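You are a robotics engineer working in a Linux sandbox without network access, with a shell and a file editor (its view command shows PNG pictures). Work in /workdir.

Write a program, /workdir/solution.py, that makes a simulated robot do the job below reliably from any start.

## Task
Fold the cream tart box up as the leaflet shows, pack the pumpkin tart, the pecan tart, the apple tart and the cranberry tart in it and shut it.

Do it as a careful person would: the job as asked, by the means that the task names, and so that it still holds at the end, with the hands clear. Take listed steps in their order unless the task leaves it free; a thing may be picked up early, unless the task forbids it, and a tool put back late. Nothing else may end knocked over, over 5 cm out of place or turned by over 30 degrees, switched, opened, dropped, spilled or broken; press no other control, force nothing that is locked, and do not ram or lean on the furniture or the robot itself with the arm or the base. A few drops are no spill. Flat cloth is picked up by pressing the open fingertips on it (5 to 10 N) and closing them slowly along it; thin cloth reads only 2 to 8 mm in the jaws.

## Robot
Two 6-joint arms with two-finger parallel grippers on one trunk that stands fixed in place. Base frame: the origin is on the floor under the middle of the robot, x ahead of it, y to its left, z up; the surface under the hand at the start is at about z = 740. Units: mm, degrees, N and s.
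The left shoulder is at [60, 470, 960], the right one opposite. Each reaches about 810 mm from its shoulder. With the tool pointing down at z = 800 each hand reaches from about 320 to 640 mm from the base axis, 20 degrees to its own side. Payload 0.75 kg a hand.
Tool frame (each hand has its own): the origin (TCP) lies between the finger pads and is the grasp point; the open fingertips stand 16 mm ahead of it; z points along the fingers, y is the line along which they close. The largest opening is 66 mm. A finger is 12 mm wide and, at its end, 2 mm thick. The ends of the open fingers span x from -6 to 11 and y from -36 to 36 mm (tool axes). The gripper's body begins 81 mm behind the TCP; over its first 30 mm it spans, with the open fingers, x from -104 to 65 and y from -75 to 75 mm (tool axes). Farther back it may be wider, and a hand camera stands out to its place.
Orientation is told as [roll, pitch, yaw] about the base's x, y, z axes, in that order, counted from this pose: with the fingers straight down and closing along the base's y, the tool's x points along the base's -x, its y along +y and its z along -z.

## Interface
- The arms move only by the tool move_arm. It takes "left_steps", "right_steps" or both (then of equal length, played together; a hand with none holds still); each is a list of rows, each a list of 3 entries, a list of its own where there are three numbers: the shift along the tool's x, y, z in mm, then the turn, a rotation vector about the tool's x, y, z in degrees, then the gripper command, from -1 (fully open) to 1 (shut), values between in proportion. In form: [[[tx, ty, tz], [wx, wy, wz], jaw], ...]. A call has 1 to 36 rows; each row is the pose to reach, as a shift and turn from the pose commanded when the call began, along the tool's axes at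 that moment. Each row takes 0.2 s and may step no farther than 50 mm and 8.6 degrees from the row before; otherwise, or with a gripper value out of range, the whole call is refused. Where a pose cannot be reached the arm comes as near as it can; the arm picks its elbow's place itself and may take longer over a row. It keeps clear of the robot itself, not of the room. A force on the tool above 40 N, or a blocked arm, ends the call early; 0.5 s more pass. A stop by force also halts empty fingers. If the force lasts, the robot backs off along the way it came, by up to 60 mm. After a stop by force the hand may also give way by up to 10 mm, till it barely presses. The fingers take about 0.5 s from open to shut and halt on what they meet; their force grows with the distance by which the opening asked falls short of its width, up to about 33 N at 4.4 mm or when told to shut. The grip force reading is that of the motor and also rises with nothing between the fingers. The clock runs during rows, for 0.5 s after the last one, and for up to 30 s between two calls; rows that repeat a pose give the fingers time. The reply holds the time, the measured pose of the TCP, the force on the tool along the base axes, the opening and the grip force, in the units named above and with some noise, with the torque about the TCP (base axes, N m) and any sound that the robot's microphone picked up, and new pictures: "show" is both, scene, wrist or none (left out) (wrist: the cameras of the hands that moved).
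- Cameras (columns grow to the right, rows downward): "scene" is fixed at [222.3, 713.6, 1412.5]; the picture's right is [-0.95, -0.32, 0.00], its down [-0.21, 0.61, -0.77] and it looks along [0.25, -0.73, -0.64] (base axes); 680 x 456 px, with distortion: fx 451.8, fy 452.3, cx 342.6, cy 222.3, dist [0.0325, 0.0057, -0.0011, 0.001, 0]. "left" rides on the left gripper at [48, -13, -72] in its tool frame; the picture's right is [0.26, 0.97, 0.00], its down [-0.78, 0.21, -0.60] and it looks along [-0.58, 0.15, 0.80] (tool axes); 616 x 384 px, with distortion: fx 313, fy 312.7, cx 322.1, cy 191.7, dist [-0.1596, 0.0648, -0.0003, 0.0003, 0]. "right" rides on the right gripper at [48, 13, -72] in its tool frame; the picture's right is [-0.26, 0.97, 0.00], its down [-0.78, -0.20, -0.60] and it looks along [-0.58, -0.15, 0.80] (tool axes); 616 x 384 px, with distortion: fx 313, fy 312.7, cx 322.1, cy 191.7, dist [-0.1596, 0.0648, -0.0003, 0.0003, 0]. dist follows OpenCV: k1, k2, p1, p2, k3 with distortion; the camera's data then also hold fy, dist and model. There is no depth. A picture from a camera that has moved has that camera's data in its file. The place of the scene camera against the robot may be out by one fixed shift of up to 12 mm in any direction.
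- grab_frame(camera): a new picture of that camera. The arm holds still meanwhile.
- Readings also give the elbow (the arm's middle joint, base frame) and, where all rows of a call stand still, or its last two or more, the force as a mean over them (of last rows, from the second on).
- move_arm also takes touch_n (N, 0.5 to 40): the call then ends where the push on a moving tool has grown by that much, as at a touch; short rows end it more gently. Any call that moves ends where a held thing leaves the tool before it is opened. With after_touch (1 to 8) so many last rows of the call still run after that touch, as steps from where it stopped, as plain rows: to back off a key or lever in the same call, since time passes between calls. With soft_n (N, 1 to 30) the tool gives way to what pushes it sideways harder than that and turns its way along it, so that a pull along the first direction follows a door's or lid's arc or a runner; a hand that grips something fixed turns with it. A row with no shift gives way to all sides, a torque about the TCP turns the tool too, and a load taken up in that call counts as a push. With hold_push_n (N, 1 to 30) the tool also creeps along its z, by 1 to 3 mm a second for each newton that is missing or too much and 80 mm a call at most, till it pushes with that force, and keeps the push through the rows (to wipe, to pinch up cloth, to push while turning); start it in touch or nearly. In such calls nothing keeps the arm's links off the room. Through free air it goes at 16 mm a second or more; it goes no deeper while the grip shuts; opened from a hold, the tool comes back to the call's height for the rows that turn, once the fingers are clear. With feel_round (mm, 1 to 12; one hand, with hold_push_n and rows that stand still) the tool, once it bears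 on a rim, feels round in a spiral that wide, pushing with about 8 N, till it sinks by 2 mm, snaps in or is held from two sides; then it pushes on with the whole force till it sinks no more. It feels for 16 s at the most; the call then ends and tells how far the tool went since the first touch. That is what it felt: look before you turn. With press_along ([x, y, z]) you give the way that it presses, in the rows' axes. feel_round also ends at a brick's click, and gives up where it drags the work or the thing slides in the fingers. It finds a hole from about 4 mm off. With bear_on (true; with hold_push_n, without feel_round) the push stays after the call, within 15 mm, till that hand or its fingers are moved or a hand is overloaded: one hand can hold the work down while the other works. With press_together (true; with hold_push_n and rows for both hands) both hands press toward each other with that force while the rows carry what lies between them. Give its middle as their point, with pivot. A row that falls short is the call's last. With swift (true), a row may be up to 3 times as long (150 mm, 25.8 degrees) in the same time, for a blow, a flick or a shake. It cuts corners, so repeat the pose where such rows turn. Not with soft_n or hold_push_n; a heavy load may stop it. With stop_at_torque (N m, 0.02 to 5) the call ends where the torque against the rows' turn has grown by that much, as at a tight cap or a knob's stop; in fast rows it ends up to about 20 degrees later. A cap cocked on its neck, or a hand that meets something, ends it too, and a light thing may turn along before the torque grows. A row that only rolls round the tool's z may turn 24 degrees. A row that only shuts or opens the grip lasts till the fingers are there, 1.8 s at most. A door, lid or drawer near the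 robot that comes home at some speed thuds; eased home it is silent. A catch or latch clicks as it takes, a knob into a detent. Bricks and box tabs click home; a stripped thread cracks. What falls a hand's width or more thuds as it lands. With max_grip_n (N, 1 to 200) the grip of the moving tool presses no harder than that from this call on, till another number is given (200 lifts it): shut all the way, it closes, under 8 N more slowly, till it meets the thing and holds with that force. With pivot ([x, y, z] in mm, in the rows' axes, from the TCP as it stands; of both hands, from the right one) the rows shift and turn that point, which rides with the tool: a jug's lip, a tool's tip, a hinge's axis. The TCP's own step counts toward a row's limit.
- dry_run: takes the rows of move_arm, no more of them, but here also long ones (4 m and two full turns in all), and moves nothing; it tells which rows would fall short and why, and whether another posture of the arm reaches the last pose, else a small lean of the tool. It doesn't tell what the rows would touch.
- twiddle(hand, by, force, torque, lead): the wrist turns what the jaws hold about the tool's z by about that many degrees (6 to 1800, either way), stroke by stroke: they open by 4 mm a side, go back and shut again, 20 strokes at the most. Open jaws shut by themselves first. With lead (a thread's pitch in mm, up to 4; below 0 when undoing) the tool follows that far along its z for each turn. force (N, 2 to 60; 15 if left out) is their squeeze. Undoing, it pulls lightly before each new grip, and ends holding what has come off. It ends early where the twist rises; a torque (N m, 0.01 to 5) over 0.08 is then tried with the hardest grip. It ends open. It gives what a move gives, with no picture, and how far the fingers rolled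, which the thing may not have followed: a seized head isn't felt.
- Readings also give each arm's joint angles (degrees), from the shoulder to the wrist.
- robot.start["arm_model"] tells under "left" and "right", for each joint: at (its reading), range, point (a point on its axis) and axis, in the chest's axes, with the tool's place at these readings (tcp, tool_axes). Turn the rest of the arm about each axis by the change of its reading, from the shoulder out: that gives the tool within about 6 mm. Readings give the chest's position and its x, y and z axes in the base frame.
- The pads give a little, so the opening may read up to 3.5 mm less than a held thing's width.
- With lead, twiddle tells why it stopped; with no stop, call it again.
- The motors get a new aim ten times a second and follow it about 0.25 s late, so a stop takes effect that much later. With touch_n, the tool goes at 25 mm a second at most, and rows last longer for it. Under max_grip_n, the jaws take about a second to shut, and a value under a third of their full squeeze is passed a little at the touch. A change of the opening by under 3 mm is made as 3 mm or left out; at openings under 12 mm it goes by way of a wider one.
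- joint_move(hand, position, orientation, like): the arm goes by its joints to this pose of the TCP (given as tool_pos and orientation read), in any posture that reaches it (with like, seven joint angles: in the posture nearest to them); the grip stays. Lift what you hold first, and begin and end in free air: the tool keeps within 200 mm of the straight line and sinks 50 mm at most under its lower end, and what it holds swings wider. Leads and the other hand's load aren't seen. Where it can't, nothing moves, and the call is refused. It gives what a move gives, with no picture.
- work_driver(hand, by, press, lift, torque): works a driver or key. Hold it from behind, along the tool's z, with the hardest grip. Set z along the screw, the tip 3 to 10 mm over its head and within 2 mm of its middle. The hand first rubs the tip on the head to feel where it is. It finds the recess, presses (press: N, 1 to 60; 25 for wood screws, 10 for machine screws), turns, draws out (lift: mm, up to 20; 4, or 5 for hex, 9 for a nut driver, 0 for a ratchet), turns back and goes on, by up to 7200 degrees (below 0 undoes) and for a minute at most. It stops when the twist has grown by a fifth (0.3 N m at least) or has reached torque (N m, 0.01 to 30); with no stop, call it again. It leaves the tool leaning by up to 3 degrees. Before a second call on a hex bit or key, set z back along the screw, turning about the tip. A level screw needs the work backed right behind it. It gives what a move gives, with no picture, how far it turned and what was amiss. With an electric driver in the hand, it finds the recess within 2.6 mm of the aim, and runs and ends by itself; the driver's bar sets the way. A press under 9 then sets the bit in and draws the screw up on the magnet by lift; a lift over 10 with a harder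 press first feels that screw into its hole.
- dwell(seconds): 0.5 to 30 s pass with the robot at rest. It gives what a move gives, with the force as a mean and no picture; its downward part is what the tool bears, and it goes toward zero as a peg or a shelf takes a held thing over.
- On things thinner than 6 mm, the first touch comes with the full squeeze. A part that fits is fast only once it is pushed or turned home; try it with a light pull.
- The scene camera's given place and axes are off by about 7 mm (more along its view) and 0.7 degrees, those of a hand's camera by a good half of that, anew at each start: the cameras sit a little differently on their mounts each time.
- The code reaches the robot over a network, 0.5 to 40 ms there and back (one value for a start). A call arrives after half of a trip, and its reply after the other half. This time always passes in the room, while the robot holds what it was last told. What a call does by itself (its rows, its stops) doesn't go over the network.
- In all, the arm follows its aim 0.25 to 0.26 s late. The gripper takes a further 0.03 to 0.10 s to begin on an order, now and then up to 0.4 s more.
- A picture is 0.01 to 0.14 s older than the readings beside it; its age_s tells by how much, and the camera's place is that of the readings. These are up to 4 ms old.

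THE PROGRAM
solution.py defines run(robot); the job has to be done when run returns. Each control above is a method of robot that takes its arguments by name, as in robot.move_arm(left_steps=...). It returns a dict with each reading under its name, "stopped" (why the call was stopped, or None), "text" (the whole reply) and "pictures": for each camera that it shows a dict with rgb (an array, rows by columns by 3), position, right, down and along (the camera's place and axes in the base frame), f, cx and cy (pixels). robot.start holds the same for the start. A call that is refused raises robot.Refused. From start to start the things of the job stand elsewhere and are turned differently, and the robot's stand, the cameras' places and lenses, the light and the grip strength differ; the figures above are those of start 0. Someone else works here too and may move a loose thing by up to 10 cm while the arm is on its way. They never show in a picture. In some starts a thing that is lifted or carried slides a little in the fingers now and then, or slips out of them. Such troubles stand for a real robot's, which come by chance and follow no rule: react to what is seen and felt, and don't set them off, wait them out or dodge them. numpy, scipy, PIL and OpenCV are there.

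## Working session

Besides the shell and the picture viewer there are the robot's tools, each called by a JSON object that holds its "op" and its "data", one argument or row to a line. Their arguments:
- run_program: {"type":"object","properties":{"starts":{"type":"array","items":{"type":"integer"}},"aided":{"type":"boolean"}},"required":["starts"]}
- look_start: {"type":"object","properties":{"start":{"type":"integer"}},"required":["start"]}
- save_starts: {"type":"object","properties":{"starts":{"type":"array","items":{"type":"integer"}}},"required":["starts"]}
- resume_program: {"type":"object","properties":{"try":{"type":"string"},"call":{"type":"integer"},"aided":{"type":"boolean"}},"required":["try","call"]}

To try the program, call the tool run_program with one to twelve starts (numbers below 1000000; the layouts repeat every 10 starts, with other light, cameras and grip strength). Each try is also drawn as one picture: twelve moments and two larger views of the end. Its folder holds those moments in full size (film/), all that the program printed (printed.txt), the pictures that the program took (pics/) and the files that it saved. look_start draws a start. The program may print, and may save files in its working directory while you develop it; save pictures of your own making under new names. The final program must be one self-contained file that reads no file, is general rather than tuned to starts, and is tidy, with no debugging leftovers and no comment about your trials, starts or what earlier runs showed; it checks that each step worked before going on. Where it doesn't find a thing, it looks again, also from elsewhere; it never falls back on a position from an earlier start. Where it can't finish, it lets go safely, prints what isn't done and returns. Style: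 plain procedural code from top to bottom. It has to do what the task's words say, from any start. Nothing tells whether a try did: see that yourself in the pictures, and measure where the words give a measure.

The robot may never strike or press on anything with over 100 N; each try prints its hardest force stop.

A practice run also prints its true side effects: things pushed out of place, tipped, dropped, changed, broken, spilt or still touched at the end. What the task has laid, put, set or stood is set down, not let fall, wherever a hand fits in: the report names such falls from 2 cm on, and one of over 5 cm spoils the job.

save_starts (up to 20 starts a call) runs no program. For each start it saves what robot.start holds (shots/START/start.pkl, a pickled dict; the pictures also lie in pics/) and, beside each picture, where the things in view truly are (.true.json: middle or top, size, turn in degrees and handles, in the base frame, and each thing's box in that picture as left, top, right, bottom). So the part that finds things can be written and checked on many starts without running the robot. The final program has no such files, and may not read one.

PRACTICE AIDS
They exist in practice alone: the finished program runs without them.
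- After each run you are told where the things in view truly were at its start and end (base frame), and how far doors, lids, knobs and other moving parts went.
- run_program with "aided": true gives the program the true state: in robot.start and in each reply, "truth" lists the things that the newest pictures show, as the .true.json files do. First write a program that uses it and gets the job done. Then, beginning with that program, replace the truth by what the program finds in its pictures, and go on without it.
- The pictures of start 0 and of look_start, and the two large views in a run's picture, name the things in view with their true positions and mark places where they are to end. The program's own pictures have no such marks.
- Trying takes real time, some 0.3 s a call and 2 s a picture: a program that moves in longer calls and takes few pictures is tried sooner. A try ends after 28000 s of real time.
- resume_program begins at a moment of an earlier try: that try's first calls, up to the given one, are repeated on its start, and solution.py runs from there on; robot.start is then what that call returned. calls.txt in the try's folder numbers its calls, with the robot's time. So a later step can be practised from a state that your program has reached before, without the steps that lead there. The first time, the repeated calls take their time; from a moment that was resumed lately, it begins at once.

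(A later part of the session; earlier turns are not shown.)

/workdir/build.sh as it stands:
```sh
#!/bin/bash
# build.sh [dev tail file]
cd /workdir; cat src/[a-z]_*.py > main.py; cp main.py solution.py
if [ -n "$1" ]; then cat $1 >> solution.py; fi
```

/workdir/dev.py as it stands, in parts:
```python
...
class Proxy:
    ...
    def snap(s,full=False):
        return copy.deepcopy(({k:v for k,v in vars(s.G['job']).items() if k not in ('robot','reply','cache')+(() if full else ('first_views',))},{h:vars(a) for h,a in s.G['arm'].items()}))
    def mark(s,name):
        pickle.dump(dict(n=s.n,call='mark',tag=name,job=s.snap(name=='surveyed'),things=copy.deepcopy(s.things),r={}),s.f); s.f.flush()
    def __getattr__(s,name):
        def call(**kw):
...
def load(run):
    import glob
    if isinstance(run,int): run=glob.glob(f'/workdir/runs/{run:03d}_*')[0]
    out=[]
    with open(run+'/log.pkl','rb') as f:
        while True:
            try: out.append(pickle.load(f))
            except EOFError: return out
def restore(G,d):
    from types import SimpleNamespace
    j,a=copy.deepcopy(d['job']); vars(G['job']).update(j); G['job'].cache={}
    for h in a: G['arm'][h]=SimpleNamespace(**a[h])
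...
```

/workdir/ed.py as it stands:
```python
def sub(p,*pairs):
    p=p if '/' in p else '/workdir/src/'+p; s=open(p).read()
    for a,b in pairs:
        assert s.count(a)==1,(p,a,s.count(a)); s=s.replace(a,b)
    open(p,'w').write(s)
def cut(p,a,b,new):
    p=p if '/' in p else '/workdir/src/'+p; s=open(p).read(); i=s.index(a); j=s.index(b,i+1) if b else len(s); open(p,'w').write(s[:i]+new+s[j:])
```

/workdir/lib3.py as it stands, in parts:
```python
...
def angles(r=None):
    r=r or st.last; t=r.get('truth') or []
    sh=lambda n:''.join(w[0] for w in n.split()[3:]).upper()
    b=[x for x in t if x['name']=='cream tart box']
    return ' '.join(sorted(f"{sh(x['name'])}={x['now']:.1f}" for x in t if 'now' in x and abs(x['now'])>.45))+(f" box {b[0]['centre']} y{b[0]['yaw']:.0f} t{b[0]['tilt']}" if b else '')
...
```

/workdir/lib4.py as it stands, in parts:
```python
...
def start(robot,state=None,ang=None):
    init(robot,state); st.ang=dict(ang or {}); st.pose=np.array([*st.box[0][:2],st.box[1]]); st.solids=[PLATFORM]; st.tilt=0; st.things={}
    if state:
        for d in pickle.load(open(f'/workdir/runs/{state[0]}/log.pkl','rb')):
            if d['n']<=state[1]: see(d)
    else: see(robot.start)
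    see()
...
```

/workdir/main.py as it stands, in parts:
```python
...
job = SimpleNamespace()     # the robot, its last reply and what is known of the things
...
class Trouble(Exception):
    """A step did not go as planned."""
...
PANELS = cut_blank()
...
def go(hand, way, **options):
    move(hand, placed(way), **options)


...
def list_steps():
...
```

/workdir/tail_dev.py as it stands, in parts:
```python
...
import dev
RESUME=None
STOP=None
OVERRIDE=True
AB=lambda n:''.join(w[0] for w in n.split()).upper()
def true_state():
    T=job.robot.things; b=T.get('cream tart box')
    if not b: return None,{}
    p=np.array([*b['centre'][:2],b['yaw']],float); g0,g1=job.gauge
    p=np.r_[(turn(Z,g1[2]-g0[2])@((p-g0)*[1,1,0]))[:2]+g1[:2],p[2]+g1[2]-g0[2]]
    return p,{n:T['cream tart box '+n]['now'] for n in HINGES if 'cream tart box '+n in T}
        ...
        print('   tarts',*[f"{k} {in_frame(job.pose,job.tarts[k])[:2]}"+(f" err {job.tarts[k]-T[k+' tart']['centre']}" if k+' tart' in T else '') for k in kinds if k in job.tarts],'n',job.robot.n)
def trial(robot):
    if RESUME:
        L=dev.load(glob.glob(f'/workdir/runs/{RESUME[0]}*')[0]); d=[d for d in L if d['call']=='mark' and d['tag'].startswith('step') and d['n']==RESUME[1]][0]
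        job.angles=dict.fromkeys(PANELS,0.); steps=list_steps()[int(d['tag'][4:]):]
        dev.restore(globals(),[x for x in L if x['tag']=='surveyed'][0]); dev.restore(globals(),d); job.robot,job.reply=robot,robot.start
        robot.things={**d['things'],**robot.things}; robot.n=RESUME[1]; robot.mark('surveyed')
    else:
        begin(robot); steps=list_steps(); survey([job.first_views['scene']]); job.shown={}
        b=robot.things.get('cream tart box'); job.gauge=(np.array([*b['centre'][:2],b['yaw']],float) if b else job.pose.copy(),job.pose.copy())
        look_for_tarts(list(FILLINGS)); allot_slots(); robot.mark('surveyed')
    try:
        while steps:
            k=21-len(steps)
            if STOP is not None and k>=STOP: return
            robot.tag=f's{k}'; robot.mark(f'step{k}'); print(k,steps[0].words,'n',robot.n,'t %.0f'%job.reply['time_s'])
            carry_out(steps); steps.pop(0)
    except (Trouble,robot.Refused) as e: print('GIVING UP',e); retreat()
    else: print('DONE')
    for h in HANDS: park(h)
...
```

```bash
cd /workdir && python - <<'E'
from ed import sub,cut
sub('/workdir/dev.py',("""        pickle.dump(dict(n=s.n,call='mark',tag=name,job=s.snap(name=='surveyed'),things=copy.deepcopy(s.things),r={}),s.f); s.f.flush()
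""","""        d=dict(n=s.n,call='mark',tag=name,job=s.snap(name=='surveyed'),things=copy.deepcopy(s.things),r={}); pickle.dump(d,s.f); s.f.flush()
        if name.startswith('step'):
            with open('marks.pkl','ab') as f: pickle.dump(dict(d,key=key(s.G['job'].reply)),f)
        if name=='surveyed': pickle.dump(d,open('surveyed.pkl','wb'))
"""),("def restore(G,d):","""def key(r): return np.r_[r['time_s']/10,r['left_tool_pos'],r['right_tool_pos'],r['left_orientation'],r['right_orientation']]
def stream(path):
    with open(path,'rb') as f:
        while True:
            try: yield pickle.load(f)
            except (EOFError,pickle.UnpicklingError): return
def find_mark(start):
    import glob
    best=(1e9,None,None)
    for p in sorted(glob.glob('/workdir/runs/*/marks.pkl'))[::-1]:
        for d in stream(p):
            e=np.abs(d['key']-key(start)).max()
            if e<best[0]: best=(e,d,p)
        if best[0]<0.25: break
    print('resumed',best[2],best[1]['tag'],best[1]['n'],'off %.2f'%best[0])
    return best[1],pickle.load(open(best[2].replace('marks','surveyed'),'rb'))
def restore(G,d):"""))
cut('/workdir/tail_dev.py',"    if RESUME:","        robot.things={**d","""    if robot.start['time_s']>1:
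        d,first=dev.find_mark(robot.start); job.angles=dict.fromkeys(PANELS,0.); steps=list_steps()[int(d['tag'][4:]):]
        dev.restore(globals(),first); dev.restore(globals(),d); job.robot,job.reply=robot,robot.start
""")
sub('/workdir/tail_dev.py',("robot.n=RESUME[1]","robot.n=d['n']"),("RESUME=None\n","TRIES=3\n"),
("def trial(robot):","""_wait=wait
def wait(seconds):
    _wait(seconds)
    if seconds>=2 and job.robot.things: peek()
def peek(label='hold'):
    tag=job.robot.tag; job.robot.tag='peek'; job.robot.grab_frame(camera='scene'); job.robot.tag=tag; p,A=true_state()
    if p is not None: print('     ',label,p-job.pose,' '.join(f'{AB(n)} {A[n]:.0f}' for n in A if abs(A[n]-job.angles[n])>4),'n',job.robot.n)
_check=check
def check(step,finished):
    _check(step,finished); job.tries=getattr(job,'tries',0)+1
    if job.tries>=TRIES and not step.done(): raise Trouble('too many tries')
_lock=lock_front
def lock_front(hand):
    if job.robot.things: peek('rolled')
    c=job.clicks; r=_lock(hand); print('      clicks',job.clicks-c,'n',job.robot.n); return r
def trial(robot):"""),("robot.tag=f's{k}';","job.tries=0; robot.tag=f's{k}';"),("if STOP is not None and k>=STOP: return","if (STOP is not None and k>=STOP) or job.reply['time_s']>2200: return"))
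E
cat > go.sh <<'E'
#!/bin/bash
# go.sh [STOP]
cd /workdir; sed -e "s/^STOP=.*/STOP=${1:-None}/" tail_dev.py > v/tail.py
./build.sh v/tail.py; python -c "import solution"
E
./go.sh
```

```text
(no output)
```

{"op": "run_program", "data": {
  "starts": [0,2,3,5,6,7],
  "aided": true
}}

```text
start 0: the program ran to its end; ended at 1001 s after 654 calls; force stops 1, the hardest at 63 N; side effects: none; picture: runs/073_start0/film.png
truly, at the start (base frame, mm): cream tart box middle [425.0, 19.0, 741.0], turned 13.0 degrees; pumpkin tart middle [360.0, -273.0, 762.0], turned -77.0 degrees; cream tart box inside top [424.0, 21.0, 743.0], turned 13.0 degrees; pecan tart middle [379.0, -356.0, 762.0], turned -37.0 degrees; apple tart middle [454.0, -252.0, 762.0], turned 3.0 degrees; cranberry tart middle [472.0, -335.0, 762.0], turned 43.0 degrees; cream tart box left side middle [321.0, -5.0, 741.0], turned to 0.0 degrees (shut 90.0, open 0.0); cream tart box left front ear middle [345.0, -110.0, 741.0], turned to -0.0 degrees (shut 90.0, open 0.0); cream tart box left back ear middle [296.0, 99.0, 741.0], turned to 0.0 degrees (shut 90.0, open 0.0); cream tart box front wall middle [449.0, -85.0, 741.0], turned to -0.0 degrees (shut 90.0, open 0.0); cream tart box back wall middle [400.0, 124.0, 741.0], turned to -0.0 degrees (shut 90.0, open 0.0); cream tart box wall top middle [456.0, -113.0, 741.0], turned to -0.0 degrees (shut 90.0, open 0.0); cream tart box inner wall middle [463.0, -141.0, 741.0], turned to -0.0 degrees (shut 90.0, open 0.0); cream tart box left lid wing middle [282.0, 204.0, 741.0], turned to 0.0 degrees (shut 90.0, open 0.0); serving board middle [416.0, -304.0, 746.0], turned -77.0 degrees; cream tart box right side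 middle [529.0, 44.0, 741.0], turned to -0.0 degrees (shut 90.0, open 0.0)
truly, at the end (base frame, mm): cream tart box middle [396.0, 9.0, 741.0], turned -18.0 degrees; pumpkin tart middle [360.0, -273.0, 762.0], turned -77.0 degrees; cream tart box inside top [396.0, 10.0, 743.0], turned -18.0 degrees; pecan tart middle [379.0, -356.0, 762.0], turned -37.0 degrees; apple tart middle [454.0, -252.0, 762.0], turned 3.0 degrees; cranberry tart middle [472.0, -335.0, 762.0], turned 43.0 degrees; cream tart box left lid wing middle [368.0, 238.0, 765.0], turned to 1.3 degrees (shut 90.0, open 0.0); cream tart box lid flap middle [488.0, 296.0, 787.0], turned to 1.2 degrees (shut 90.0, open 0.0); serving board middle [416.0, -304.0, 746.0], turned -77.0 degrees; cream tart box lid middle [459.0, 206.0, 764.0], turned to 8.5 degrees (shut 90.0, open 0.0); cream tart box left back ear middle [340.0, 134.0, 770.0], turned to 32.7 degrees (shut 90.0, open 0.0); cream tart box inner wall middle [360.0, -101.0, 794.0], turned to 71.7 degrees (shut 90.0, open 0.0); cream tart box wall top middle [357.0, -113.0, 771.0], turned to 20.3 degrees (shut 90.0, open 0.0); cream tart box front wall middle [364.0, -90.0, 755.0], turned to 31.2 degrees (shut 90.0, open 0.0); cream tart box back wall middle [429.0, 111.0, 744.0], turned to 5.1 degrees (shut 90.0, open 0.0); cream tart box right front ear middle [422.0, -84.0, 769.0], turned to 86.0 degrees (shut 90.0, open 0.0)
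truly, parts that move: cream tart box left side turns from 90 (shut) to 0 (open) degrees: 0 at the start, 0 to 158 on the way, 39.5 at the end; cream tart box left front ear turns from 90 (shut) to 0 (open) degrees: -0 at the start, -69.4 to 149.1 on the way, 84.1 at the end; cream tart box left back ear turns from 90 (shut) to 0 (open) degrees: 0 at the start, -69.3 to 153.2 on the way, 32.7 at the end; cream tart box front wall turns from 90 (shut) to 0 (open) degrees: -0 at the start, -9.3 to 91.1 on the way, 31.2 at the end; cream tart box back wall turns from 90 (shut) to 0 (open) degrees: -0 at the start, -0.3 to 27.7 on the way, 5.1 at the end; cream tart box wall top turns from 90 (shut) to 0 (open) degrees: -0 at the start, -0 to 59.6 on the way, 20.3 at the end; cream tart box inner wall turns from 90 (shut) to 0 (open) degrees: -0 at the start, -0 to 123.4 on the way, 71.7 at the end; cream tart box left lid wing turns from 90 (shut) to 0 (open) degrees: 0 at the start, 0 to 1.3 on the way, 1.3 at the end

start 2: the program ran to its end; ended at 1013 s after 672 calls; force stops 3, the hardest at 45 N; side effects: tart box on the floor; picture: runs/073_start2/film.png
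truly, at the start (base frame, mm): cream tart box middle [482.0, 13.0, 741.0], turned 14.0 degrees; pumpkin tart middle [403.0, -270.0, 762.0], turned -68.0 degrees; cream tart box inside top [482.0, 15.0, 743.0], turned 14.0 degrees; pecan tart middle [436.0, -350.0, 762.0], turned -28.0 degrees; apple tart middle [492.0, -234.0, 762.0], turned 12.0 degrees; cranberry tart middle [524.0, -313.0, 762.0], turned 52.0 degrees; serving board middle [464.0, -292.0, 746.0], turned -68.0 degrees; cream tart box left side middle [379.0, -14.0, 741.0], turned to -0.0 degrees (shut 90.0, open 0.0); cream tart box left back ear middle [352.0, 90.0, 741.0], turned to 0.0 degrees (shut 90.0, open 0.0); cream tart box inner wall middle [523.0, -146.0, 741.0], turned to -0.0 degrees (shut 90.0, open 0.0); cream tart box left front ear middle [405.0, -118.0, 741.0], turned to -0.0 degrees (shut 90.0, open 0.0); cream tart box wall top middle [516.0, -119.0, 741.0], turned to -0.0 degrees (shut 90.0, open 0.0); cream tart box left lid wing middle [336.0, 195.0, 741.0], turned to 0.0 degrees (shut 90.0, open 0.0); cream tart box back wall middle [456.0, 117.0, 741.0], turned to -0.0 degrees (shut 90.0, open 0.0); cream tart box front wall middle [509.0, -91.0, 741.0], turned to -0.0 degrees (shut 90.0, open 0.0); cream tart box lid middle [430.0, 216.0, 741.0], turned to 0.0 degrees (shut 90.0, open 0.0)
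truly, at the end (base frame, mm): cream tart box middle [345.0, -99.0, 773.0], turned 58.0 degrees; pumpkin tart middle [403.0, -270.0, 762.0], turned -68.0 degrees; cream tart box inside top [343.0, -98.0, 774.0], turned 58.0 degrees; pecan tart middle [436.0, -350.0, 762.0], turned -28.0 degrees; apple tart middle [492.0, -234.0, 762.0], turned 12.0 degrees; cranberry tart middle [524.0, -313.0, 762.0], turned 52.0 degrees; cream tart box inner wall middle [402.0, -162.0, 860.0], turned to 73.4 degrees (shut 90.0, open 0.0); cream tart box wall top middle [423.0, -171.0, 847.0], turned to 23.5 degrees (shut 90.0, open 0.0); cream tart box left front ear middle [366.0, -187.0, 811.0], turned to 86.8 degrees (shut 90.0, open 0.0); cream tart box front wall middle [414.0, -158.0, 823.0], turned to 35.7 degrees (shut 90.0, open 0.0); cream tart box left side middle [292.0, -166.0, 776.0], turned to 90.7 degrees (shut 90.0, open 0.0); cream tart box right front ear middle [419.0, -102.0, 836.0], turned to 88.2 degrees (shut 90.0, open 0.0); serving board middle [464.0, -292.0, 746.0], turned -68.0 degrees; cream tart box right side middle [375.0, -33.0, 817.0], turned to 91.9 degrees (shut 90.0, open 0.0); cream tart box left back ear middle [248.0, -97.0, 755.0], turned to 87.5 degrees (shut 90.0, open 0.0); cream tart box right lid wing middle [239.0, 102.0, 719.0], turned to 1.5 degrees (shut 90.0, open 0.0)
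truly, parts that move: cream tart box left side turns from 90 (shut) to 0 (open) degrees: -0 at the start, -0 to 158.1 on the way, 90.7 at the end; cream tart box left back ear turns from 90 (shut) to 0 (open) degrees: 0 at the start, -69.5 to 154.2 on the way, 87.5 at the end; cream tart box inner wall turns from 90 (shut) to 0 (open) degrees: -0 at the start, -0 to 125.5 on the way, 73.4 at the end; cream tart box left front ear turns from 90 (shut) to 0 (open) degrees: -0 at the start, -69.5 to 149.8 on the way, 86.8 at the end; cream tart box wall top turns from 90 (shut) to 0 (open) degrees: -0 at the start, -0 to 59.3 on the way, 23.5 at the end; cream tart box left lid wing turns from 90 (shut) to 0 (open) degrees: 0 at the start, 0 to 0.8 on the way, 0.7 at the end; cream tart box back wall turns from 90 (shut) to 0 (open) degrees: -0 at the start, -4.9 to 10.4 on the way, -1.5 at the end; cream tart box front wall turns from 90 (shut) to 0 (open) degrees: -0 at the start, -8 to 90.5 on the way, 35.7 at the end

start 3: the program ran to its end; ended at 984 s after 656 calls; force stops 1, the hardest at 48 N; side effects: none; picture: runs/073_start3/film.png
truly, at the start (base frame, mm): cream tart box middle [424.0, 103.0, 741.0], turned 24.0 degrees; pumpkin tart middle [367.0, -231.0, 762.0], turned -102.0 degrees; cream tart box inside top [423.0, 105.0, 743.0], turned 24.0 degrees; pecan tart middle [349.0, -315.0, 762.0], turned -62.0 degrees; apple tart middle [461.0, -252.0, 762.0], turned -22.0 degrees; cranberry tart middle [442.0, -336.0, 762.0], turned 18.0 degrees; cream tart box left side middle [326.0, 59.0, 741.0], turned to -0.0 degrees (shut 90.0, open 0.0); cream tart box left front ear middle [371.0, -39.0, 741.0], turned to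 -0.0 degrees (shut 90.0, open 0.0); cream tart box front wall middle [468.0, 5.0, 741.0], turned to -0.0 degrees (shut 90.0, open 0.0); cream tart box wall top middle [480.0, -21.0, 741.0], turned to -0.0 degrees (shut 90.0, open 0.0); cream tart box inner wall middle [492.0, -47.0, 741.0], turned to -0.0 degrees (shut 90.0, open 0.0); cream tart box left back ear middle [282.0, 156.0, 741.0], turned to 0.0 degrees (shut 90.0, open 0.0); cream tart box back wall middle [379.0, 201.0, 741.0], turned to -0.0 degrees (shut 90.0, open 0.0); cream tart box right side middle [521.0, 147.0, 741.0], turned to -0.0 degrees (shut 90.0, open 0.0); cream tart box right front ear middle [566.0, 50.0, 741.0], turned to -0.0 degrees (shut 90.0, open 0.0); serving board middle [405.0, -283.0, 746.0], turned -102.0 degrees
truly, at the end (base frame, mm): cream tart box middle [313.0, -350.0, 776.0], turned -145.0 degrees; pumpkin tart middle [367.0, -231.0, 762.0], turned -102.0 degrees; apple tart middle [461.0, -252.0, 762.0], turned -22.0 degrees; cranberry tart middle [447.0, -329.0, 762.0], turned 20.0 degrees; cream tart box inner wall middle [251.0, -271.0, 858.0], turned to 71.6 degrees (shut 90.0, open 0.0); cream tart box left front ear middle [341.0, -251.0, 841.0], turned to 88.6 degrees (shut 90.0, open 0.0); cream tart box wall top middle [242.0, -257.0, 838.0], turned to 19.7 degrees (shut 90.0, open 0.0); cream tart box left side middle [398.0, -295.0, 797.0], turned to 36.3 degrees (shut 90.0, open 0.0); cream tart box right side middle [250.0, -403.0, 795.0], turned to 91.8 degrees (shut 90.0, open 0.0); cream tart box right back ear middle [318.0, -448.0, 773.0], turned to 87.9 degrees (shut 90.0, open 0.0); cream tart box left back ear middle [458.0, -378.0, 767.0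], turned to 0.9 degrees (shut 90.0, open 0.0); serving board middle [405.0, -283.0, 746.0], turned -102.0 degrees; cream tart box back wall middle [374.0, -434.0, 748.0], turned to 7.4 degrees (shut 90.0, open 0.0); cream tart box lid middle [433.0, -516.0, 742.0], turned to 7.3 degrees (shut 90.0, open 0.0); cream tart box left lid wing middle [513.0, -463.0, 748.0], turned to 1.0 degrees (shut 90.0, open 0.0); cream tart box right lid wing middle [356.0, -575.0, 736.0], turned to 1.2 degrees (shut 90.0, open 0.0)
truly, parts that move: cream tart box left side turns from 90 (shut) to 0 (open) degrees: -0 at the start, -0 to 157.2 on the way, 36.3 at the end; cream tart box left front ear turns from 90 (shut) to 0 (open) degrees: -0 at the start, -66.5 to 157.5 on the way, 88.6 at the end; cream tart box front wall turns from 90 (shut) to 0 (open) degrees: -0 at the start, -7.8 to 90.8 on the way, 27.4 at the end; cream tart box wall top turns from 90 (shut) to 0 (open) degrees: -0 at the start, -0 to 60.5 on the way, 19.7 at the end; cream tart box inner wall turns from 90 (shut) to 0 (open) degrees: -0 at the start, -0 to 123.6 on the way, 71.6 at the end; cream tart box left back ear turns from 90 (shut) to 0 (open) degrees: 0 at the start, -66.4 to 153.3 on the way, 0.9 at the end; cream tart box back wall turns from 90 (shut) to 0 (open) degrees: -0 at the start, -0.7 to 24.2 on the way, 7.4 at the end; cream tart box right side turns from 90 (shut) to 0 (open) degrees: -0 at the start, -0 to 159.7 on the way, 91.8 at the end

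start 5: the program ran to its end; ended at 1314 s after 868 calls; force stops 0; side effects: none; picture: runs/073_start5/film.png
truly, at the start (base frame, mm): cream tart box middle [314.0, 139.0, 741.0], turned 15.0 degrees; pumpkin tart middle [510.0, -91.0, 762.0], turned -43.0 degrees; cream tart box inside top [314.0, 140.0, 743.0], turned 15.0 degrees; pecan tart middle [573.0, -149.0, 762.0], turned -3.0 degrees; apple tart middle [575.0, -20.0, 762.0], turned 37.0 degrees; cranberry tart middle [638.0, -78.0, 762.0], turned 77.0 degrees; cream tart box inner wall middle [358.0, -20.0, 741.0], turned to 0.0 degrees (shut 90.0, open 0.0); cream tart box wall top middle [350.0, 7.0, 741.0], turned to -0.0 degrees (shut 90.0, open 0.0); cream tart box front wall middle [342.0, 35.0, 741.0], turned to -0.0 degrees (shut 90.0, open 0.0); serving board middle [574.0, -85.0, 746.0], turned -43.0 degrees; cream tart box right side middle [417.0, 167.0, 741.0], turned to -0.0 degrees (shut 90.0, open 0.0); cream tart box left front ear middle [239.0, 7.0, 741.0], turned to -0.0 degrees (shut 90.0, open 0.0); cream tart box right front ear middle [446.0, 63.0, 741.0], turned to -0.0 degrees (shut 90.0, open 0.0); cream tart box back wall middle [286.0, 242.0, 741.0], turned to -0.0 degrees (shut 90.0, open 0.0); cream tart box left side middle [211.0, 110.0, 741.0], turned to -0.0 degrees (shut 90.0, open 0.0); cream tart box right back ear middle [389.0, 270.0, 741.0], turned to 0.0 degrees (shut 90.0, open 0.0)
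truly, at the end (base frame, mm): cream tart box middle [336.0, 72.0, 741.0], turned -6.0 degrees; pumpkin tart middle [510.0, -91.0, 762.0], turned -43.0 degrees; cream tart box inside top [336.0, 73.0, 743.0], turned -6.0 degrees; pecan tart middle [573.0, -149.0, 762.0], turned -3.0 degrees; apple tart middle [575.0, -20.0, 762.0], turned 37.0 degrees; cranberry tart middle [638.0, -78.0, 762.0], turned 77.0 degrees; cream tart box lid flap middle [359.0, 306.0, 904.0], turned to -3.8 degrees (shut 90.0, open 0.0); cream tart box left lid wing middle [276.0, 237.0, 846.0], turned to 91.9 degrees (shut 90.0, open 0.0); cream tart box lid middle [353.0, 243.0, 831.0], turned to 12.4 degrees (shut 90.0, open 0.0); cream tart box right lid wing middle [449.0, 235.0, 833.0], turned to 0.1 degrees (shut 90.0, open 0.0); cream tart box back wall middle [346.0, 173.0, 757.0], turned to 37.3 degrees (shut 90.0, open 0.0); cream tart box left back ear middle [291.0, 156.0, 767.0], turned to 86.3 degrees (shut 90.0, open 0.0); cream tart box right back ear middle [396.0, 144.0, 766.0], turned to 91.4 degrees (shut 90.0, open 0.0); box leaflet middle [606.0, 402.0, 873.0], turned -57.0 degrees; cream tart box left side middle [255.0, 80.0, 767.0], turned to 90.2 degrees (shut 90.0, open 0.0); cream tart box right side middle [417.0, 64.0, 767.0], turned to 91.0 degrees (shut 90.0, open 0.0)
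truly, parts that move: cream tart box inner wall turns from 90 (shut) to 0 (open) degrees: 0 at the start, -1.6 to 112.4 on the way, 90.7 at the end; cream tart box wall top turns from 90 (shut) to 0 (open) degrees: -0 at the start, -1.6 to 97.9 on the way, 88.5 at the end; cream tart box front wall turns from 90 (shut) to 0 (open) degrees: -0 at the start, -10.4 to 90.7 on the way, 89.4 at the end; cream tart box right side turns from 90 (shut) to 0 (open) degrees: -0 at the start, -0 to 159 on the way, 91 at the end; cream tart box left front ear turns from 90 (shut) to 0 (open) degrees: -0 at the start, -70.9 to 154.5 on the way, 89.6 at the end; cream tart box right front ear turns from 90 (shut) to 0 (open) degrees: -0 at the start, -72.5 to 154.7 on the way, 89.6 at the end; cream tart box back wall turns from 90 (shut) to 0 (open) degrees: -0 at the start, -0.8 to 90.5 on the way, 37.3 at the end; cream tart box left side turns from 90 (shut) to 0 (open) degrees: -0 at the start, -0 to 158.6 on the way, 90.2 at the end

start 6: the program ran to its end; ended at 1196 s after 786 calls; force stops 2, the hardest at 45 N; side effects: tart board was pushed out of place; picture: runs/073_start6/film.png
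truly, at the start (base frame, mm): cream tart box middle [419.0, 138.0, 741.0], turned 62.0 degrees; pumpkin tart middle [526.0, -133.0, 762.0], turned -38.0 degrees; cream tart box inside top [418.0, 139.0, 743.0], turned 62.0 degrees; pecan tart middle [594.0, -185.0, 762.0], turned 2.0 degrees; apple tart middle [585.0, -57.0, 762.0], turned 42.0 degrees; cranberry tart middle [653.0, -109.0, 762.0], turned 82.0 degrees; cream tart box back wall middle [325.0, 188.0, 741.0], turned to -0.0 degrees (shut 90.0, open 0.0); cream tart box right side middle [470.0, 233.0, 741.0], turned to -0.0 degrees (shut 90.0, open 0.0); cream tart box right back ear middle [375.0, 283.0, 741.0], turned to 0.0 degrees (shut 90.0, open 0.0); cream tart box left side middle [369.0, 43.0, 741.0], turned to -0.0 degrees (shut 90.0, open 0.0); cream tart box left back ear middle [275.0, 94.0, 741.0], turned to 0.0 degrees (shut 90.0, open 0.0); cream tart box front wall middle [514.0, 88.0, 741.0], turned to -0.0 degrees (shut 90.0, open 0.0); cream tart box lid middle [234.0, 236.0, 741.0], turned to 0.0 degrees (shut 90.0, open 0.0); cream tart box right front ear middle [564.0, 182.0, 741.0], turned to -0.0 degrees (shut 90.0, open 0.0); cream tart box wall top middle [539.0, 74.0, 741.0], turned to -0.0 degrees (shut 90.0, open 0.0); cream tart box right lid wing middle [277.0, 323.0, 741.0], turned to 0.0 degrees (shut 90.0, open 0.0)
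truly, at the end (base frame, mm): cream tart box middle [306.0, 116.0, 741.0], turned -8.0 degrees; pumpkin tart middle [546.0, -156.0, 762.0], turned -53.0 degrees; cream tart box inside top [306.0, 117.0, 743.0], turned -8.0 degrees; pecan tart middle [598.0, -218.0, 762.0], turned -8.0 degrees; apple tart middle [615.0, -91.0, 762.0], turned 37.0 degrees; cranberry tart middle [671.0, -151.0, 762.0], turned 73.0 degrees; cream tart box lid flap middle [350.0, 417.0, 769.0], turned to 1.4 degrees (shut 90.0, open 0.0); cream tart box lid middle [336.0, 322.0, 758.0], turned to -1.3 degrees (shut 90.0, open 0.0); cream tart box left lid wing middle [241.0, 339.0, 758.0], turned to 0.3 degrees (shut 90.0, open 0.0); cream tart box right lid wing middle [432.0, 311.0, 758.0], turned to 0.7 degrees (shut 90.0, open 0.0); cream tart box left back ear middle [224.0, 216.0, 776.0], turned to 69.9 degrees (shut 90.0, open 0.0); cream tart box right back ear middle [373.0, 187.0, 770.0], turned to 86.5 degrees (shut 90.0, open 0.0); cream tart box back wall middle [321.0, 221.0, 745.0], turned to 8.0 degrees (shut 90.0, open 0.0); cream tart box right side middle [389.0, 103.0, 767.0], turned to 84.0 degrees (shut 90.0, open 0.0); cream tart box left side middle [202.0, 131.0, 751.0], turned to 22.0 degrees (shut 90.0, open 0.0); box leaflet middle [620.0, 464.0, 873.0], turned -46.0 degrees
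truly, parts that move: cream tart box back wall turns from 90 (shut) to 0 (open) degrees: -0 at the start, -0 to 23.9 on the way, 8 at the end; cream tart box right side turns from 90 (shut) to 0 (open) degrees: -0 at the start, -0 to 159.9 on the way, 84 at the end; cream tart box right back ear turns from 90 (shut) to 0 (open) degrees: 0 at the start, -75.1 to 153.9 on the way, 86.5 at the end; cream tart box left side turns from 90 (shut) to 0 (open) degrees: -0 at the start, -0 to 158.4 on the way, 22 at the end; cream tart box left back ear turns from 90 (shut) to 0 (open) degrees: 0 at the start, -70.5 to 152.4 on the way, 69.9 at the end; cream tart box front wall turns from 90 (shut) to 0 (open) degrees: -0 at the start, -7.4 to 94.3 on the way, 54.5 at the end; cream tart box lid turns from 90 (shut) to 0 (open) degrees: 0 at the start, -1.7 to 0 on the way, -1.3 at the end; cream tart box right front ear turns from 90 (shut) to 0 (open) degrees: -0 at the start, -75.2 to 153.7 on the way, 88.2 at the end

start 7: the program ran to its end; ended at 1160 s after 781 calls; force stops 1, the hardest at 50 N; side effects: none; picture: runs/073_start7/film.png
truly, at the start (base frame, mm): cream tart box middle [403.0, 24.0, 741.0], turned -10.0 degrees; pumpkin tart middle [439.0, -222.0, 762.0], turned -102.0 degrees; cream tart box inside top [404.0, 26.0, 743.0], turned -10.0 degrees; pecan tart middle [421.0, -306.0, 762.0], turned -62.0 degrees; apple tart middle [533.0, -242.0, 762.0], turned -22.0 degrees; cranberry tart middle [515.0, -326.0, 762.0], turned 18.0 degrees; cream tart box left side middle [298.0, 42.0, 741.0], turned to -0.0 degrees (shut 90.0, open 0.0); cream tart box left back ear middle [316.0, 147.0, 741.0], turned to 0.0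 degrees (shut 90.0, open 0.0); cream tart box back wall middle [421.0, 130.0, 741.0], turned to -0.0 degrees (shut 90.0, open 0.0); cream tart box left front ear middle [280.0, -64.0, 741.0], turned to -0.0 degrees (shut 90.0, open 0.0); cream tart box front wall middle [385.0, -82.0, 741.0], turned to -0.0 degrees (shut 90.0, open 0.0); cream tart box wall top middle [380.0, -110.0, 741.0], turned to -0.0 degrees (shut 90.0, open 0.0); cream tart box right side middle [509.0, 6.0, 741.0], turned to -0.0 degrees (shut 90.0, open 0.0); cream tart box left lid wing middle [344.0, 250.0, 741.0], turned to 0.0 degrees (shut 90.0, open 0.0); cream tart box right back ear middle [527.0, 111.0, 741.0], turned to 0.0 degrees (shut 90.0, open 0.0); cream tart box lid middle [438.0, 230.0, 741.0], turned to 0.0 degrees (shut 90.0, open 0.0)
truly, at the end (base frame, mm): cream tart box middle [371.0, -56.0, 741.0], turned -37.0 degrees; pumpkin tart middle [439.0, -222.0, 762.0], turned -102.0 degrees; cream tart box inside top [372.0, -54.0, 743.0], turned -37.0 degrees; pecan tart middle [421.0, -306.0, 762.0], turned -62.0 degrees; apple tart middle [533.0, -242.0, 762.0], turned -22.0 degrees; cranberry tart middle [515.0, -326.0, 762.0], turned 18.0 degrees; cream tart box inner wall middle [294.0, -157.0, 791.0], turned to 59.3 degrees (shut 90.0, open 0.0); cream tart box left lid wing middle [421.0, 169.0, 771.0], turned to 1.4 degrees (shut 90.0, open 0.0); cream tart box wall top middle [292.0, -160.0, 764.0], turned to 22.1 degrees (shut 90.0, open 0.0); cream tart box right front ear middle [365.0, -151.0, 767.0], turned to 86.9 degrees (shut 90.0, open 0.0); serving board middle [477.0, -274.0, 746.0], turned -102.0 degrees; cream tart box front wall middle [307.0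, -139.0, 751.0], turned to 22.9 degrees (shut 90.0, open 0.0); cream tart box lid flap middle [552.0, 183.0, 797.0], turned to 1.2 degrees (shut 90.0, open 0.0); cream tart box right side middle [436.0, -105.0, 767.0], turned to 89.2 degrees (shut 90.0, open 0.0); cream tart box left back ear middle [361.0, 69.0, 777.0], turned to 58.8 degrees (shut 90.0, open 0.0); cream tart box left front ear middle [259.0, -71.0, 780.0], turned to 86.4 degrees (shut 90.0, open 0.0)
truly, parts that move: cream tart box left side turns from 90 (shut) to 0 (open) degrees: -0 at the start, -0 to 158.6 on the way, 43 at the end; cream tart box left back ear turns from 90 (shut) to 0 (open) degrees: 0 at the start, -70.9 to 151.8 on the way, 58.8 at the end; cream tart box back wall turns from 90 (shut) to 0 (open) degrees: -0 at the start, -0.5 to 24.8 on the way, 7.7 at the end; cream tart box left front ear turns from 90 (shut) to 0 (open) degrees: -0 at the start, -71 to 156.2 on the way, 86.4 at the end; cream tart box front wall turns from 90 (shut) to 0 (open) degrees: -0 at the start, -4.4 to 90.9 on the way, 22.9 at the end; cream tart box wall top turns from 90 (shut) to 0 (open) degrees: -0 at the start, -0 to 58.6 on the way, 22.1 at the end; cream tart box right side turns from 90 (shut) to 0 (open) degrees: -0 at the start, -0 to 160 on the way, 89.2 at the end; cream tart box left lid wing turns from 90 (shut) to 0 (open) degrees: 0 at the start, 0 to 1.4 on the way, 1.4 at the end
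```

```bash
cd /workdir; for k in 0 2 3; do echo == $k; cut -c1-170 runs/073_start$k/out.txt | grep -v '^   hand'; done
```

```text
== 0
   tarts pumpkin [-130.8 -267.6] err [5.8 2.1 0. ] pecan [-131.2 -357.3] err [ 6.5 -2.3  0. ] apple [ -33.2 -271. ] err [ 7.6 -0.2  0. ] cranberry [ -32.8 -357. ] err [ 9
0 lift the left side n 75 t 91
   drag [433.   19.3  13. ] [450. 125.  13.] n 75
   look 2 [450.2 110.4  14.5] err [-0.8 -0.9 -0.5]  n 92
      hold [2.9 2.2 0.6] LS 39 n 110
   look 2 [457.  110.9  14.9] err [-0.1 -0.4 -0. ] LS 17/18 n 120
1 fold the left side n 120 t 177
      hold [0.4 1.1 0.1] LS 158 LFE -69 LBE -69 n 134
   look 2 [457.2 111.4  15.2] err [0.2 0.1 0.2] LS 93/93 LFE -39/-38 LBE -38/-38 n 145
2 lift the right side n 145 t 220
      hold [-2.8  1.8  0.8] RS 41 n 165
   look 2 [451.  112.5  15.6] err [-0.  -0.7 -0.4] RS 19/20 n 175
3 fold the right side n 175 t 266
   carry [451.  112.5  15.6] [380.   0.  18.] n 175
   look 2 [382.5   0.3  18.1] err [ 2.4 -1.   0.1]  n 193
      hold [-1.8  0.2  1. ] RS 160 RFE -74 RBE -74 n 207
   look 2 [379.4   0.7  18.5] err [ 0.4 -0.6 -0.5] RS 94/94 RFE -41/-40 RBE -39/-40 n 219
4 fold the left front ear n 219 t 345
Trying to fold the left front ear: the right arm was stopped: stopped in row 21 (right hand): the arm was blocked (hand on something outside); the commanded pose is now t
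   look 2 [410.2  39.3  43.4] err [ 2.2  0.1 -0.6] LFE 4/4 n 246
      hold [-1.6  1.4  0.7] LS 85 LFE 148 n 260
   look 2 [408.8  39.8  43.5] err [ 0.8 -0.5 -0.5] LS 83/83 LFE 85/85 n 272
5 fold the right front ear n 272 t 422
   carry [408.8  39.8  43.5] [380. 125. -18.] n 272
   look 2 [380.7 124.8 -17.7] err [ 1.7 -1.4  0.3]  n 291
      hold [0.6 0.9 0.8] RS 84 RFE 151 n 305
   look 2 [379.6 126.2 -17.7] err [-0.5 -0.1 -0.7] RS 83/83 RFE 87/86 n 317
6 fold the left back ear n 317 t 495
Trying to fold the left back ear: the left arm was stopped: stopped in row 3 (left hand): the force on the tool passed its limit at 63 N (the readings are from after the 
   look 2 [379.1 125.2 -17.7] err [-1.  -0.1 -0.7] LS 85/86 LBE -29/-29 n 341
      hold [ 1.1 -0.1  0.7] LBE 153 n 356
   look 2 [380.2 126.2 -17.8] err [ 0.2 -0.1 -0.8] LS 81/80 LBE 87/88 n 370
7 fold the right back ear n 370 t 569
      hold [ 1.4 -0.5 -1.2] RS 92 RBE 158 n 384
   look 2 [382.7 125.7 -19.7] err [-0.4 -0.6 -0.7] RS 86/86 RBE 90/91 n 398
8 lift the inner wall n 398 t 612
      hold [-2.8  0.7 -0.6] IW 7 LFE 80 RS 92 RFE 103 n 416
   look 2 [389.9 132.5 -19.2] err [ 0.8 -0.8 -0.2] FW 2/-1 WT 6/4 IW -1/7 LFE 81/78 n 426
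9 fold the front wall n 426 t 657
      hold [0.5 0.8 0.1] FW 91 WT 46 IW 27 LFE 97 RFE 104 n 441
   look 2 [388.6 132.7 -18.9] err [-0.4 -0.6  0.1] FW 51/50 WT 30/24 IW 5/13 LFE 84/85 n 456
10 roll the inner wall in and lock it n 456 t 704
   carry [388.6 132.7 -18.9] [420.  25.   6.] n 456
   look 4 [418.3  26.4   6.2] err [0.3 0.1 0.2]  n 479
      rolled [-0.7  2.1  0.7] FW 89 WT 36 IW 109 LS 85 LFE 89 n 501
      clicks 0 n 528
   look 4 [417.3  24.9   7.5] err [ 1.3 -1.4 -0.5] FW 99/52! WT 57/33! IW 128/72! LS 88/88 LFE 95/86! n 548
   OVERRIDE front wall
   OVERRIDE wall top
   OVERRIDE inner wall
      rolled [1.  0.9 0.5] FW 66 WT 14 IW 103 LFE 88 n 569
      clicks 0 n 596
Trying to roll the inner wall in and lock it: the right arm was stopped: stopped in row 4 (right hand): the arm was blocked; the commanded pose is now the measured one.
   LOOK FAILED the box is not where or as it should be
   look 0 [416.   25.3   7.5] err [ 76.   75.1 131.5] FW 52/31! WT 33/20! IW 72/72 BW -1/8! L 1/9! LS 88/39! LFE 95/84! LBE 86/32! n 624
   OVERRIDE pose
   OVERRIDE front wall
   OVERRIDE wall top
   OVERRIDE back wall
   OVERRIDE lid
   OVERRIDE left side
   OVERRIDE left front ear
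   OVERRIDE left back ear
   carry [ 340.   -49.7 -124. ] [420.  25.   6.] n 624
Trying to roll the inner wall in and lock it: row 2 steps farther than a row can; nothing moved.
   look 2 [402.8   8.7 -18.2] err [-1.3 -0.5 -0.1] FW 32/31 WT 27/20 IW 64/72 BW 5/5 L 9/8 LS 39/40 LFE 85/84 LBE 32/33 RBE 86/87 n 648
GIVING UP too many tries
calls 653 robot s 1000.9 real s 1723 cpu 128 02:04:31
== 2
   tarts pumpkin [-148.6 -251.9] err [-3.9 -8.   0. ] pecan [-134.4 -337.9] err [-2.9 -8.2  0. ] apple [ -52.7 -241.1] err [ -2.2 -10.9   0. ] cranberry [ -40.6 -325.4] e
0 lift the left side n 75 t 88
   drag [484.2   1.8  13.6] [440.  140.   13.6] n 75
   look 2 [442.4 128.1  15.5] err [ 1.3 -0.  -0.1]  n 92
      hold [-4.1  1.6  0.1] LS 15 n 110
   look 2 [456.6 137.2  21.3] err [ 1.4  0.2 -0.3] LS 12/12 n 120
1 fold the left side n 120 t 173
      hold [-0.6 -0.2  0.3] LS 158 LFE -70 LBE -70 n 134
   look 2 [457.6 137.9  21.6] err [ 1.5  0.9 -0. ] LS 93/93 LFE -39/-38 LBE -37/-38 n 145
2 lift the right side n 145 t 216
      hold [-6.4 -0.1  0.2] RS 40 n 165
   look 2 [449.5 138.1  21.3] err [ 1.4  0.  -0.3] RS 20/20 n 175
3 fold the right side n 175 t 262
   carry [449.5 138.1  21.3] [380.   0.  18.] n 175
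   look 2 [380.5   2.2  18.7] err [ 0.3  0.7 -0.9]  n 195
      hold [-1.  -0.5  0.8] RS 160 RFE -75 RBE -75 n 209
   look 2 [380.5   2.2  19.3] err [ 1.3  0.7 -0.3] RS 94/94 RFE -41/-41 RBE -40/-41 n 223
4 fold the left front ear n 223 t 349
Trying to fold the left front ear: the right arm was stopped: stopped in row 19 (right hand): the force on the tool passed its limit at 40 N (the readings are from after 
   look 2 [402.5  28.4  32.1] err [ 1.   1.  -0.5] LFE 2/2 n 250
      hold [-0.2 -0.4  0.6] LS 84 LFE 149 n 265
   look 2 [402.5  28.5  32.1] err [ 1.1  1.1 -0.5] LS 83/82 LFE 85/85 n 277
5 fold the right front ear n 277 t 428
   carry [402.5  28.5  32.1] [380. 125. -18.] n 277
   look 2 [380.  123.2 -17.6] err [-0.   0.7 -0.2]  n 296
Trying to fold the right front ear: the right arm was stopped: stopped in row 20 (left hand): the force on the tool passed its limit at 40 N (the readings are from after 
   look 4 [376.  124.9 -20.5] err [ 1.   0.4 -0.2] RFE -0/-0 n 328
      hold [-0.7 -0.5  0. ] RS 83 RFE 153 n 343
   look 2 [375.8 125.8 -20.4] err [ 0.8  1.2 -0. ] RS 83/83 RFE 89/88 n 355
6 fold the left back ear n 355 t 552
Trying to fold the left back ear: the left arm was stopped: stopped in row 3 (left hand): the force on the tool passed its limit at 45 N (the readings are from after the 
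   look 2 [376.3 124.9 -20.4] err [ 1.2  1.4 -0. ] LBE -35/-35 n 383
      hold [-1.  -1.6  1. ] LBE 154 n 397
   look 2 [375.6 125.1 -20.2] err [ 0.5  1.5 -0.8] LBE 87/88 n 411
7 fold the right back ear n 411 t 627
      hold [ 1.5 -2.2 -1.2] RS 92 RBE 158 n 425
   look 2 [378.5 124.8 -21.8] err [ 0.4  1.2 -0.4] RS 86/87 RBE 89/90 n 439
8 lift the inner wall n 439 t 668
      hold [ 4.4  2.6 -1.5] WT 16 IW 39 RS 92 RFE 95 n 457
   look 3 [386.4 133.5 -23.5] err [ 0.3  1.1 -0.1] WT 10/4 IW 12/19 RS 92/92 n 471
9 fold the front wall n 471 t 718
      hold [ 0.4 -1.6 -0. ] FW 87 WT 21 IW 59 LFE 89 n 485
   look 3 [386.3 133.6 -23.5] err [ 0.2  1.1 -0.1] FW 48/48 WT 18/9 IW 21/31 n 503
10 roll the inner wall in and lock it n 503 t 766
   carry [386.3 133.6 -23.5] [380. -50.   6.] n 503
Trying to roll the inner wall in and lock it: row 2 steps farther than a row can; nothing moved.
   look 2 [379.7 -50.    5.9] err [-0.2  0.5 -0.7]  n 525
      rolled [ 1.3 -1.7  0.7] FW 90 WT 24 IW 116 LFE 90 n 547
      clicks 0 n 574
   look 4 [377.2 -50.8   7. ] err [-0.7  0.7 -0.6] FW 79/52! WT 42/33 IW 2/74! LS 87/88 n 594
   OVERRIDE front wall
   OVERRIDE inner wall
      rolled [ 0.8 -1.5  0.5] FW 68 WT 15 IW 103 LS 91 n 615
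      clicks 0 n 642
   LOOK FAILED the box is not where or as it should be
   look 0 [377.1 -50.    7.1] err [ 27.6  57.3 -51.5] FW 90/36! WT 79/24! IW 100/73! LS 90/91 LFE 90/87 n 666
   OVERRIDE pose
   OVERRIDE front wall
   OVERRIDE wall top
   OVERRIDE inner wall
GIVING UP too many tries
calls 671 robot s 1013.4 real s 1745 cpu 139 02:04:52
== 3
   tarts pumpkin [-189.5 -279.8] err [4.3 2.3 0. ] pecan [-242.8 -348.7] err [2.8 1.4 0. ] apple [-114.3 -338.2] err [3.  1.8 0. ] cranberry [-165.3 -406.7] err [4.4 2.2 
0 lift the left side n 75 t 92
      hold [1.8 3.  1.1] LS 39 n 95
   look 2 [431.4 107.   25.3] err [ 0.1  0.1 -0.4] LS 18/19 n 105
1 fold the left side n 105 t 139
      hold [0.6 0.8 0.5] LS 157 LFE -66 LBE -66 n 119
   look 2 [432.3 107.1  25.4] err [ 1.1  0.3 -0.3] LS 92/93 LFE -36/-36 LBE -34/-36 n 130
2 lift the right side n 130 t 189
      hold [-4.9 -1.   0.5] RS 40 n 149
   look 2 [425.9 105.6  25.4] err [ 1.6 -0.1 -0.4] RS 20/21 n 159
3 fold the right side n 159 t 237
      hold [-0.6 -1.3  0.4] RS 160 RFE -75 RBE -75 n 173
   look 2 [425.7 105.4  25.7] err [ 1.4 -0.3 -0.1] RS 94/94 RFE -41/-41 RBE -40/-41 n 185
4 fold the left front ear n 185 t 284
Trying to fold the left front ear: the right arm was stopped: stopped in row 22 (right hand): the arm was blocked (hand on something outside); the commanded pose is now t
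   look 2 [445.8 134.6  39.4] err [ 0.9  0.6 -0.3] LFE 2/2 n 212
   carry [445.8 134.6  39.4] [420.  75.  -6.] n 212
   look 2 [420.2  74.7  -6. ] err [-0.5 -1.  -0.7]  n 232
      hold [-0.1  0.2  0.7] LS 83 LFE 158 n 246
   look 2 [420.1  75.7  -6. ] err [ 0.4  0.  -0.7] LS 82/82 LFE 92/90 n 258
5 fold the right front ear n 258 t 400
      hold [-0.1 -0.6  0.9] RFE 13 n 273
   look 2 [406.5  72.9 -15.9] err [-0.2 -0.6 -0.7] RFE 2/1 n 287
   carry [406.5  72.9 -15.9] [360. 125. -18.] n 287
   look 2 [359.5 124.7 -18.1] err [ 0.4 -0.2 -0.9]  n 306
      hold [0.1 0.2 0.8] RS 85 RFE 155 n 321
   look 2 [359.8 125.4 -18. ] err [ 0.8  0.5 -0.7] RS 83/84 RFE 89/89 n 335
6 fold the left back ear n 335 t 513
Trying to fold the left back ear: the left arm was stopped: stopped in row 3 (left hand): the force on the tool passed its limit at 48 N (the readings are from after the 
   look 2 [361.  125.4 -17.9] err [ 1.   1.5 -0.7] LS 87/88 n 359
      hold [-0.1 -0.8  0.7] LS 82 LBE 153 n 375
   look 2 [359.4 124.8 -18.1] err [ 0.3  1.  -0.8] LS 79/80 LBE 87/88 n 389
7 fold the right back ear n 389 t 584
      hold [-0.1 -0.8  0.9] RBE 157 n 403
   look 2 [359.4 124.7 -18.2] err [-0.7  0.8 -0.9] RBE 89/90 n 415
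8 lift the inner wall n 415 t 623
      hold [ 1.8  6.7 -0.5] WT 17 IW 36 LFE 86 RFE 85 n 433
   look 2 [363.7 134.8 -17.8] err [-0.2 -0.2 -0.5] WT 10/6 IW 12/16 LFE 87/86 RFE 85/84 n 443
9 fold the front wall n 443 t 667
      hold [0.7 0.6 0.6] FW 82 WT 31 IW 55 n 458
   look 3 [363.5 135.1 -17.7] err [-0.4  0.2 -0.4] FW 44/44 WT 29/14! IW 15/29! RFE 88/88 n 477
   OVERRIDE wall top
   OVERRIDE inner wall
10 roll the inner wall in and lock it n 477 t 716
   carry [363.5 135.1 -17.7] [360.  75.  -6.] n 477
   look 2 [361.2  75.5  -6.1] err [ 0.5  1.6 -0.8] WT 15/14 IW 29/29 n 495
      rolled [ 1.2 -0.6  0.7] FW 89 WT 33 IW 114 LS 85 n 516
      clicks 0 n 543
   look 3 [360.6  65.   -6.1] err [-0.2  0.1 -0.8] FW 53/52 WT 36/34 IW 70/72 LS 88/88 LBE 82/82 RS 91/88 n 559
      rolled [1.  0.2 0.9] FW 66 WT 15 IW 103 n 579
      clicks 0 n 606
Trying to roll the inner wall in and lock it: the right arm was stopped: stopped in row 4 (right hand): the arm was blocked; the commanded pose is now the measured one.
   LOOK FAILED the box is not where or as it should be
   look 0 [359.8  64.7  -6.2] err [-37.4 413.4 147.1] FW 53/13! WT 36/13! IW 70/90! BW -1/10! L 1/12! LS 88/35! LBE 82/-7! n 630
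   OVERRIDE pose
   OVERRIDE front wall
   OVERRIDE wall top
   OVERRIDE inner wall
   OVERRIDE back wall
   OVERRIDE lid
   OVERRIDE left side
   OVERRIDE left back ear
   carry [ 397.2 -348.7 -153.3] [360.  75.  -6.] n 630
Trying to roll the inner wall in and lock it: no hand can move the box.
   LOOK FAILED the box is not where or as it should be
   look 0 [ 397.2 -348.7 -153.3] err [76.  1. -9.] FW 13/27! WT 13/20 IW 90/72! BW 10/7 L 12/7! LS 35/36 LBE -7/1! n 651
   OVERRIDE pose
   OVERRIDE front wall
   OVERRIDE inner wall
   OVERRIDE lid
   OVERRIDE left back ear
GIVING UP too many tries
calls 656 robot s 983.9 real s 1780 cpu 136 02:04:31
```

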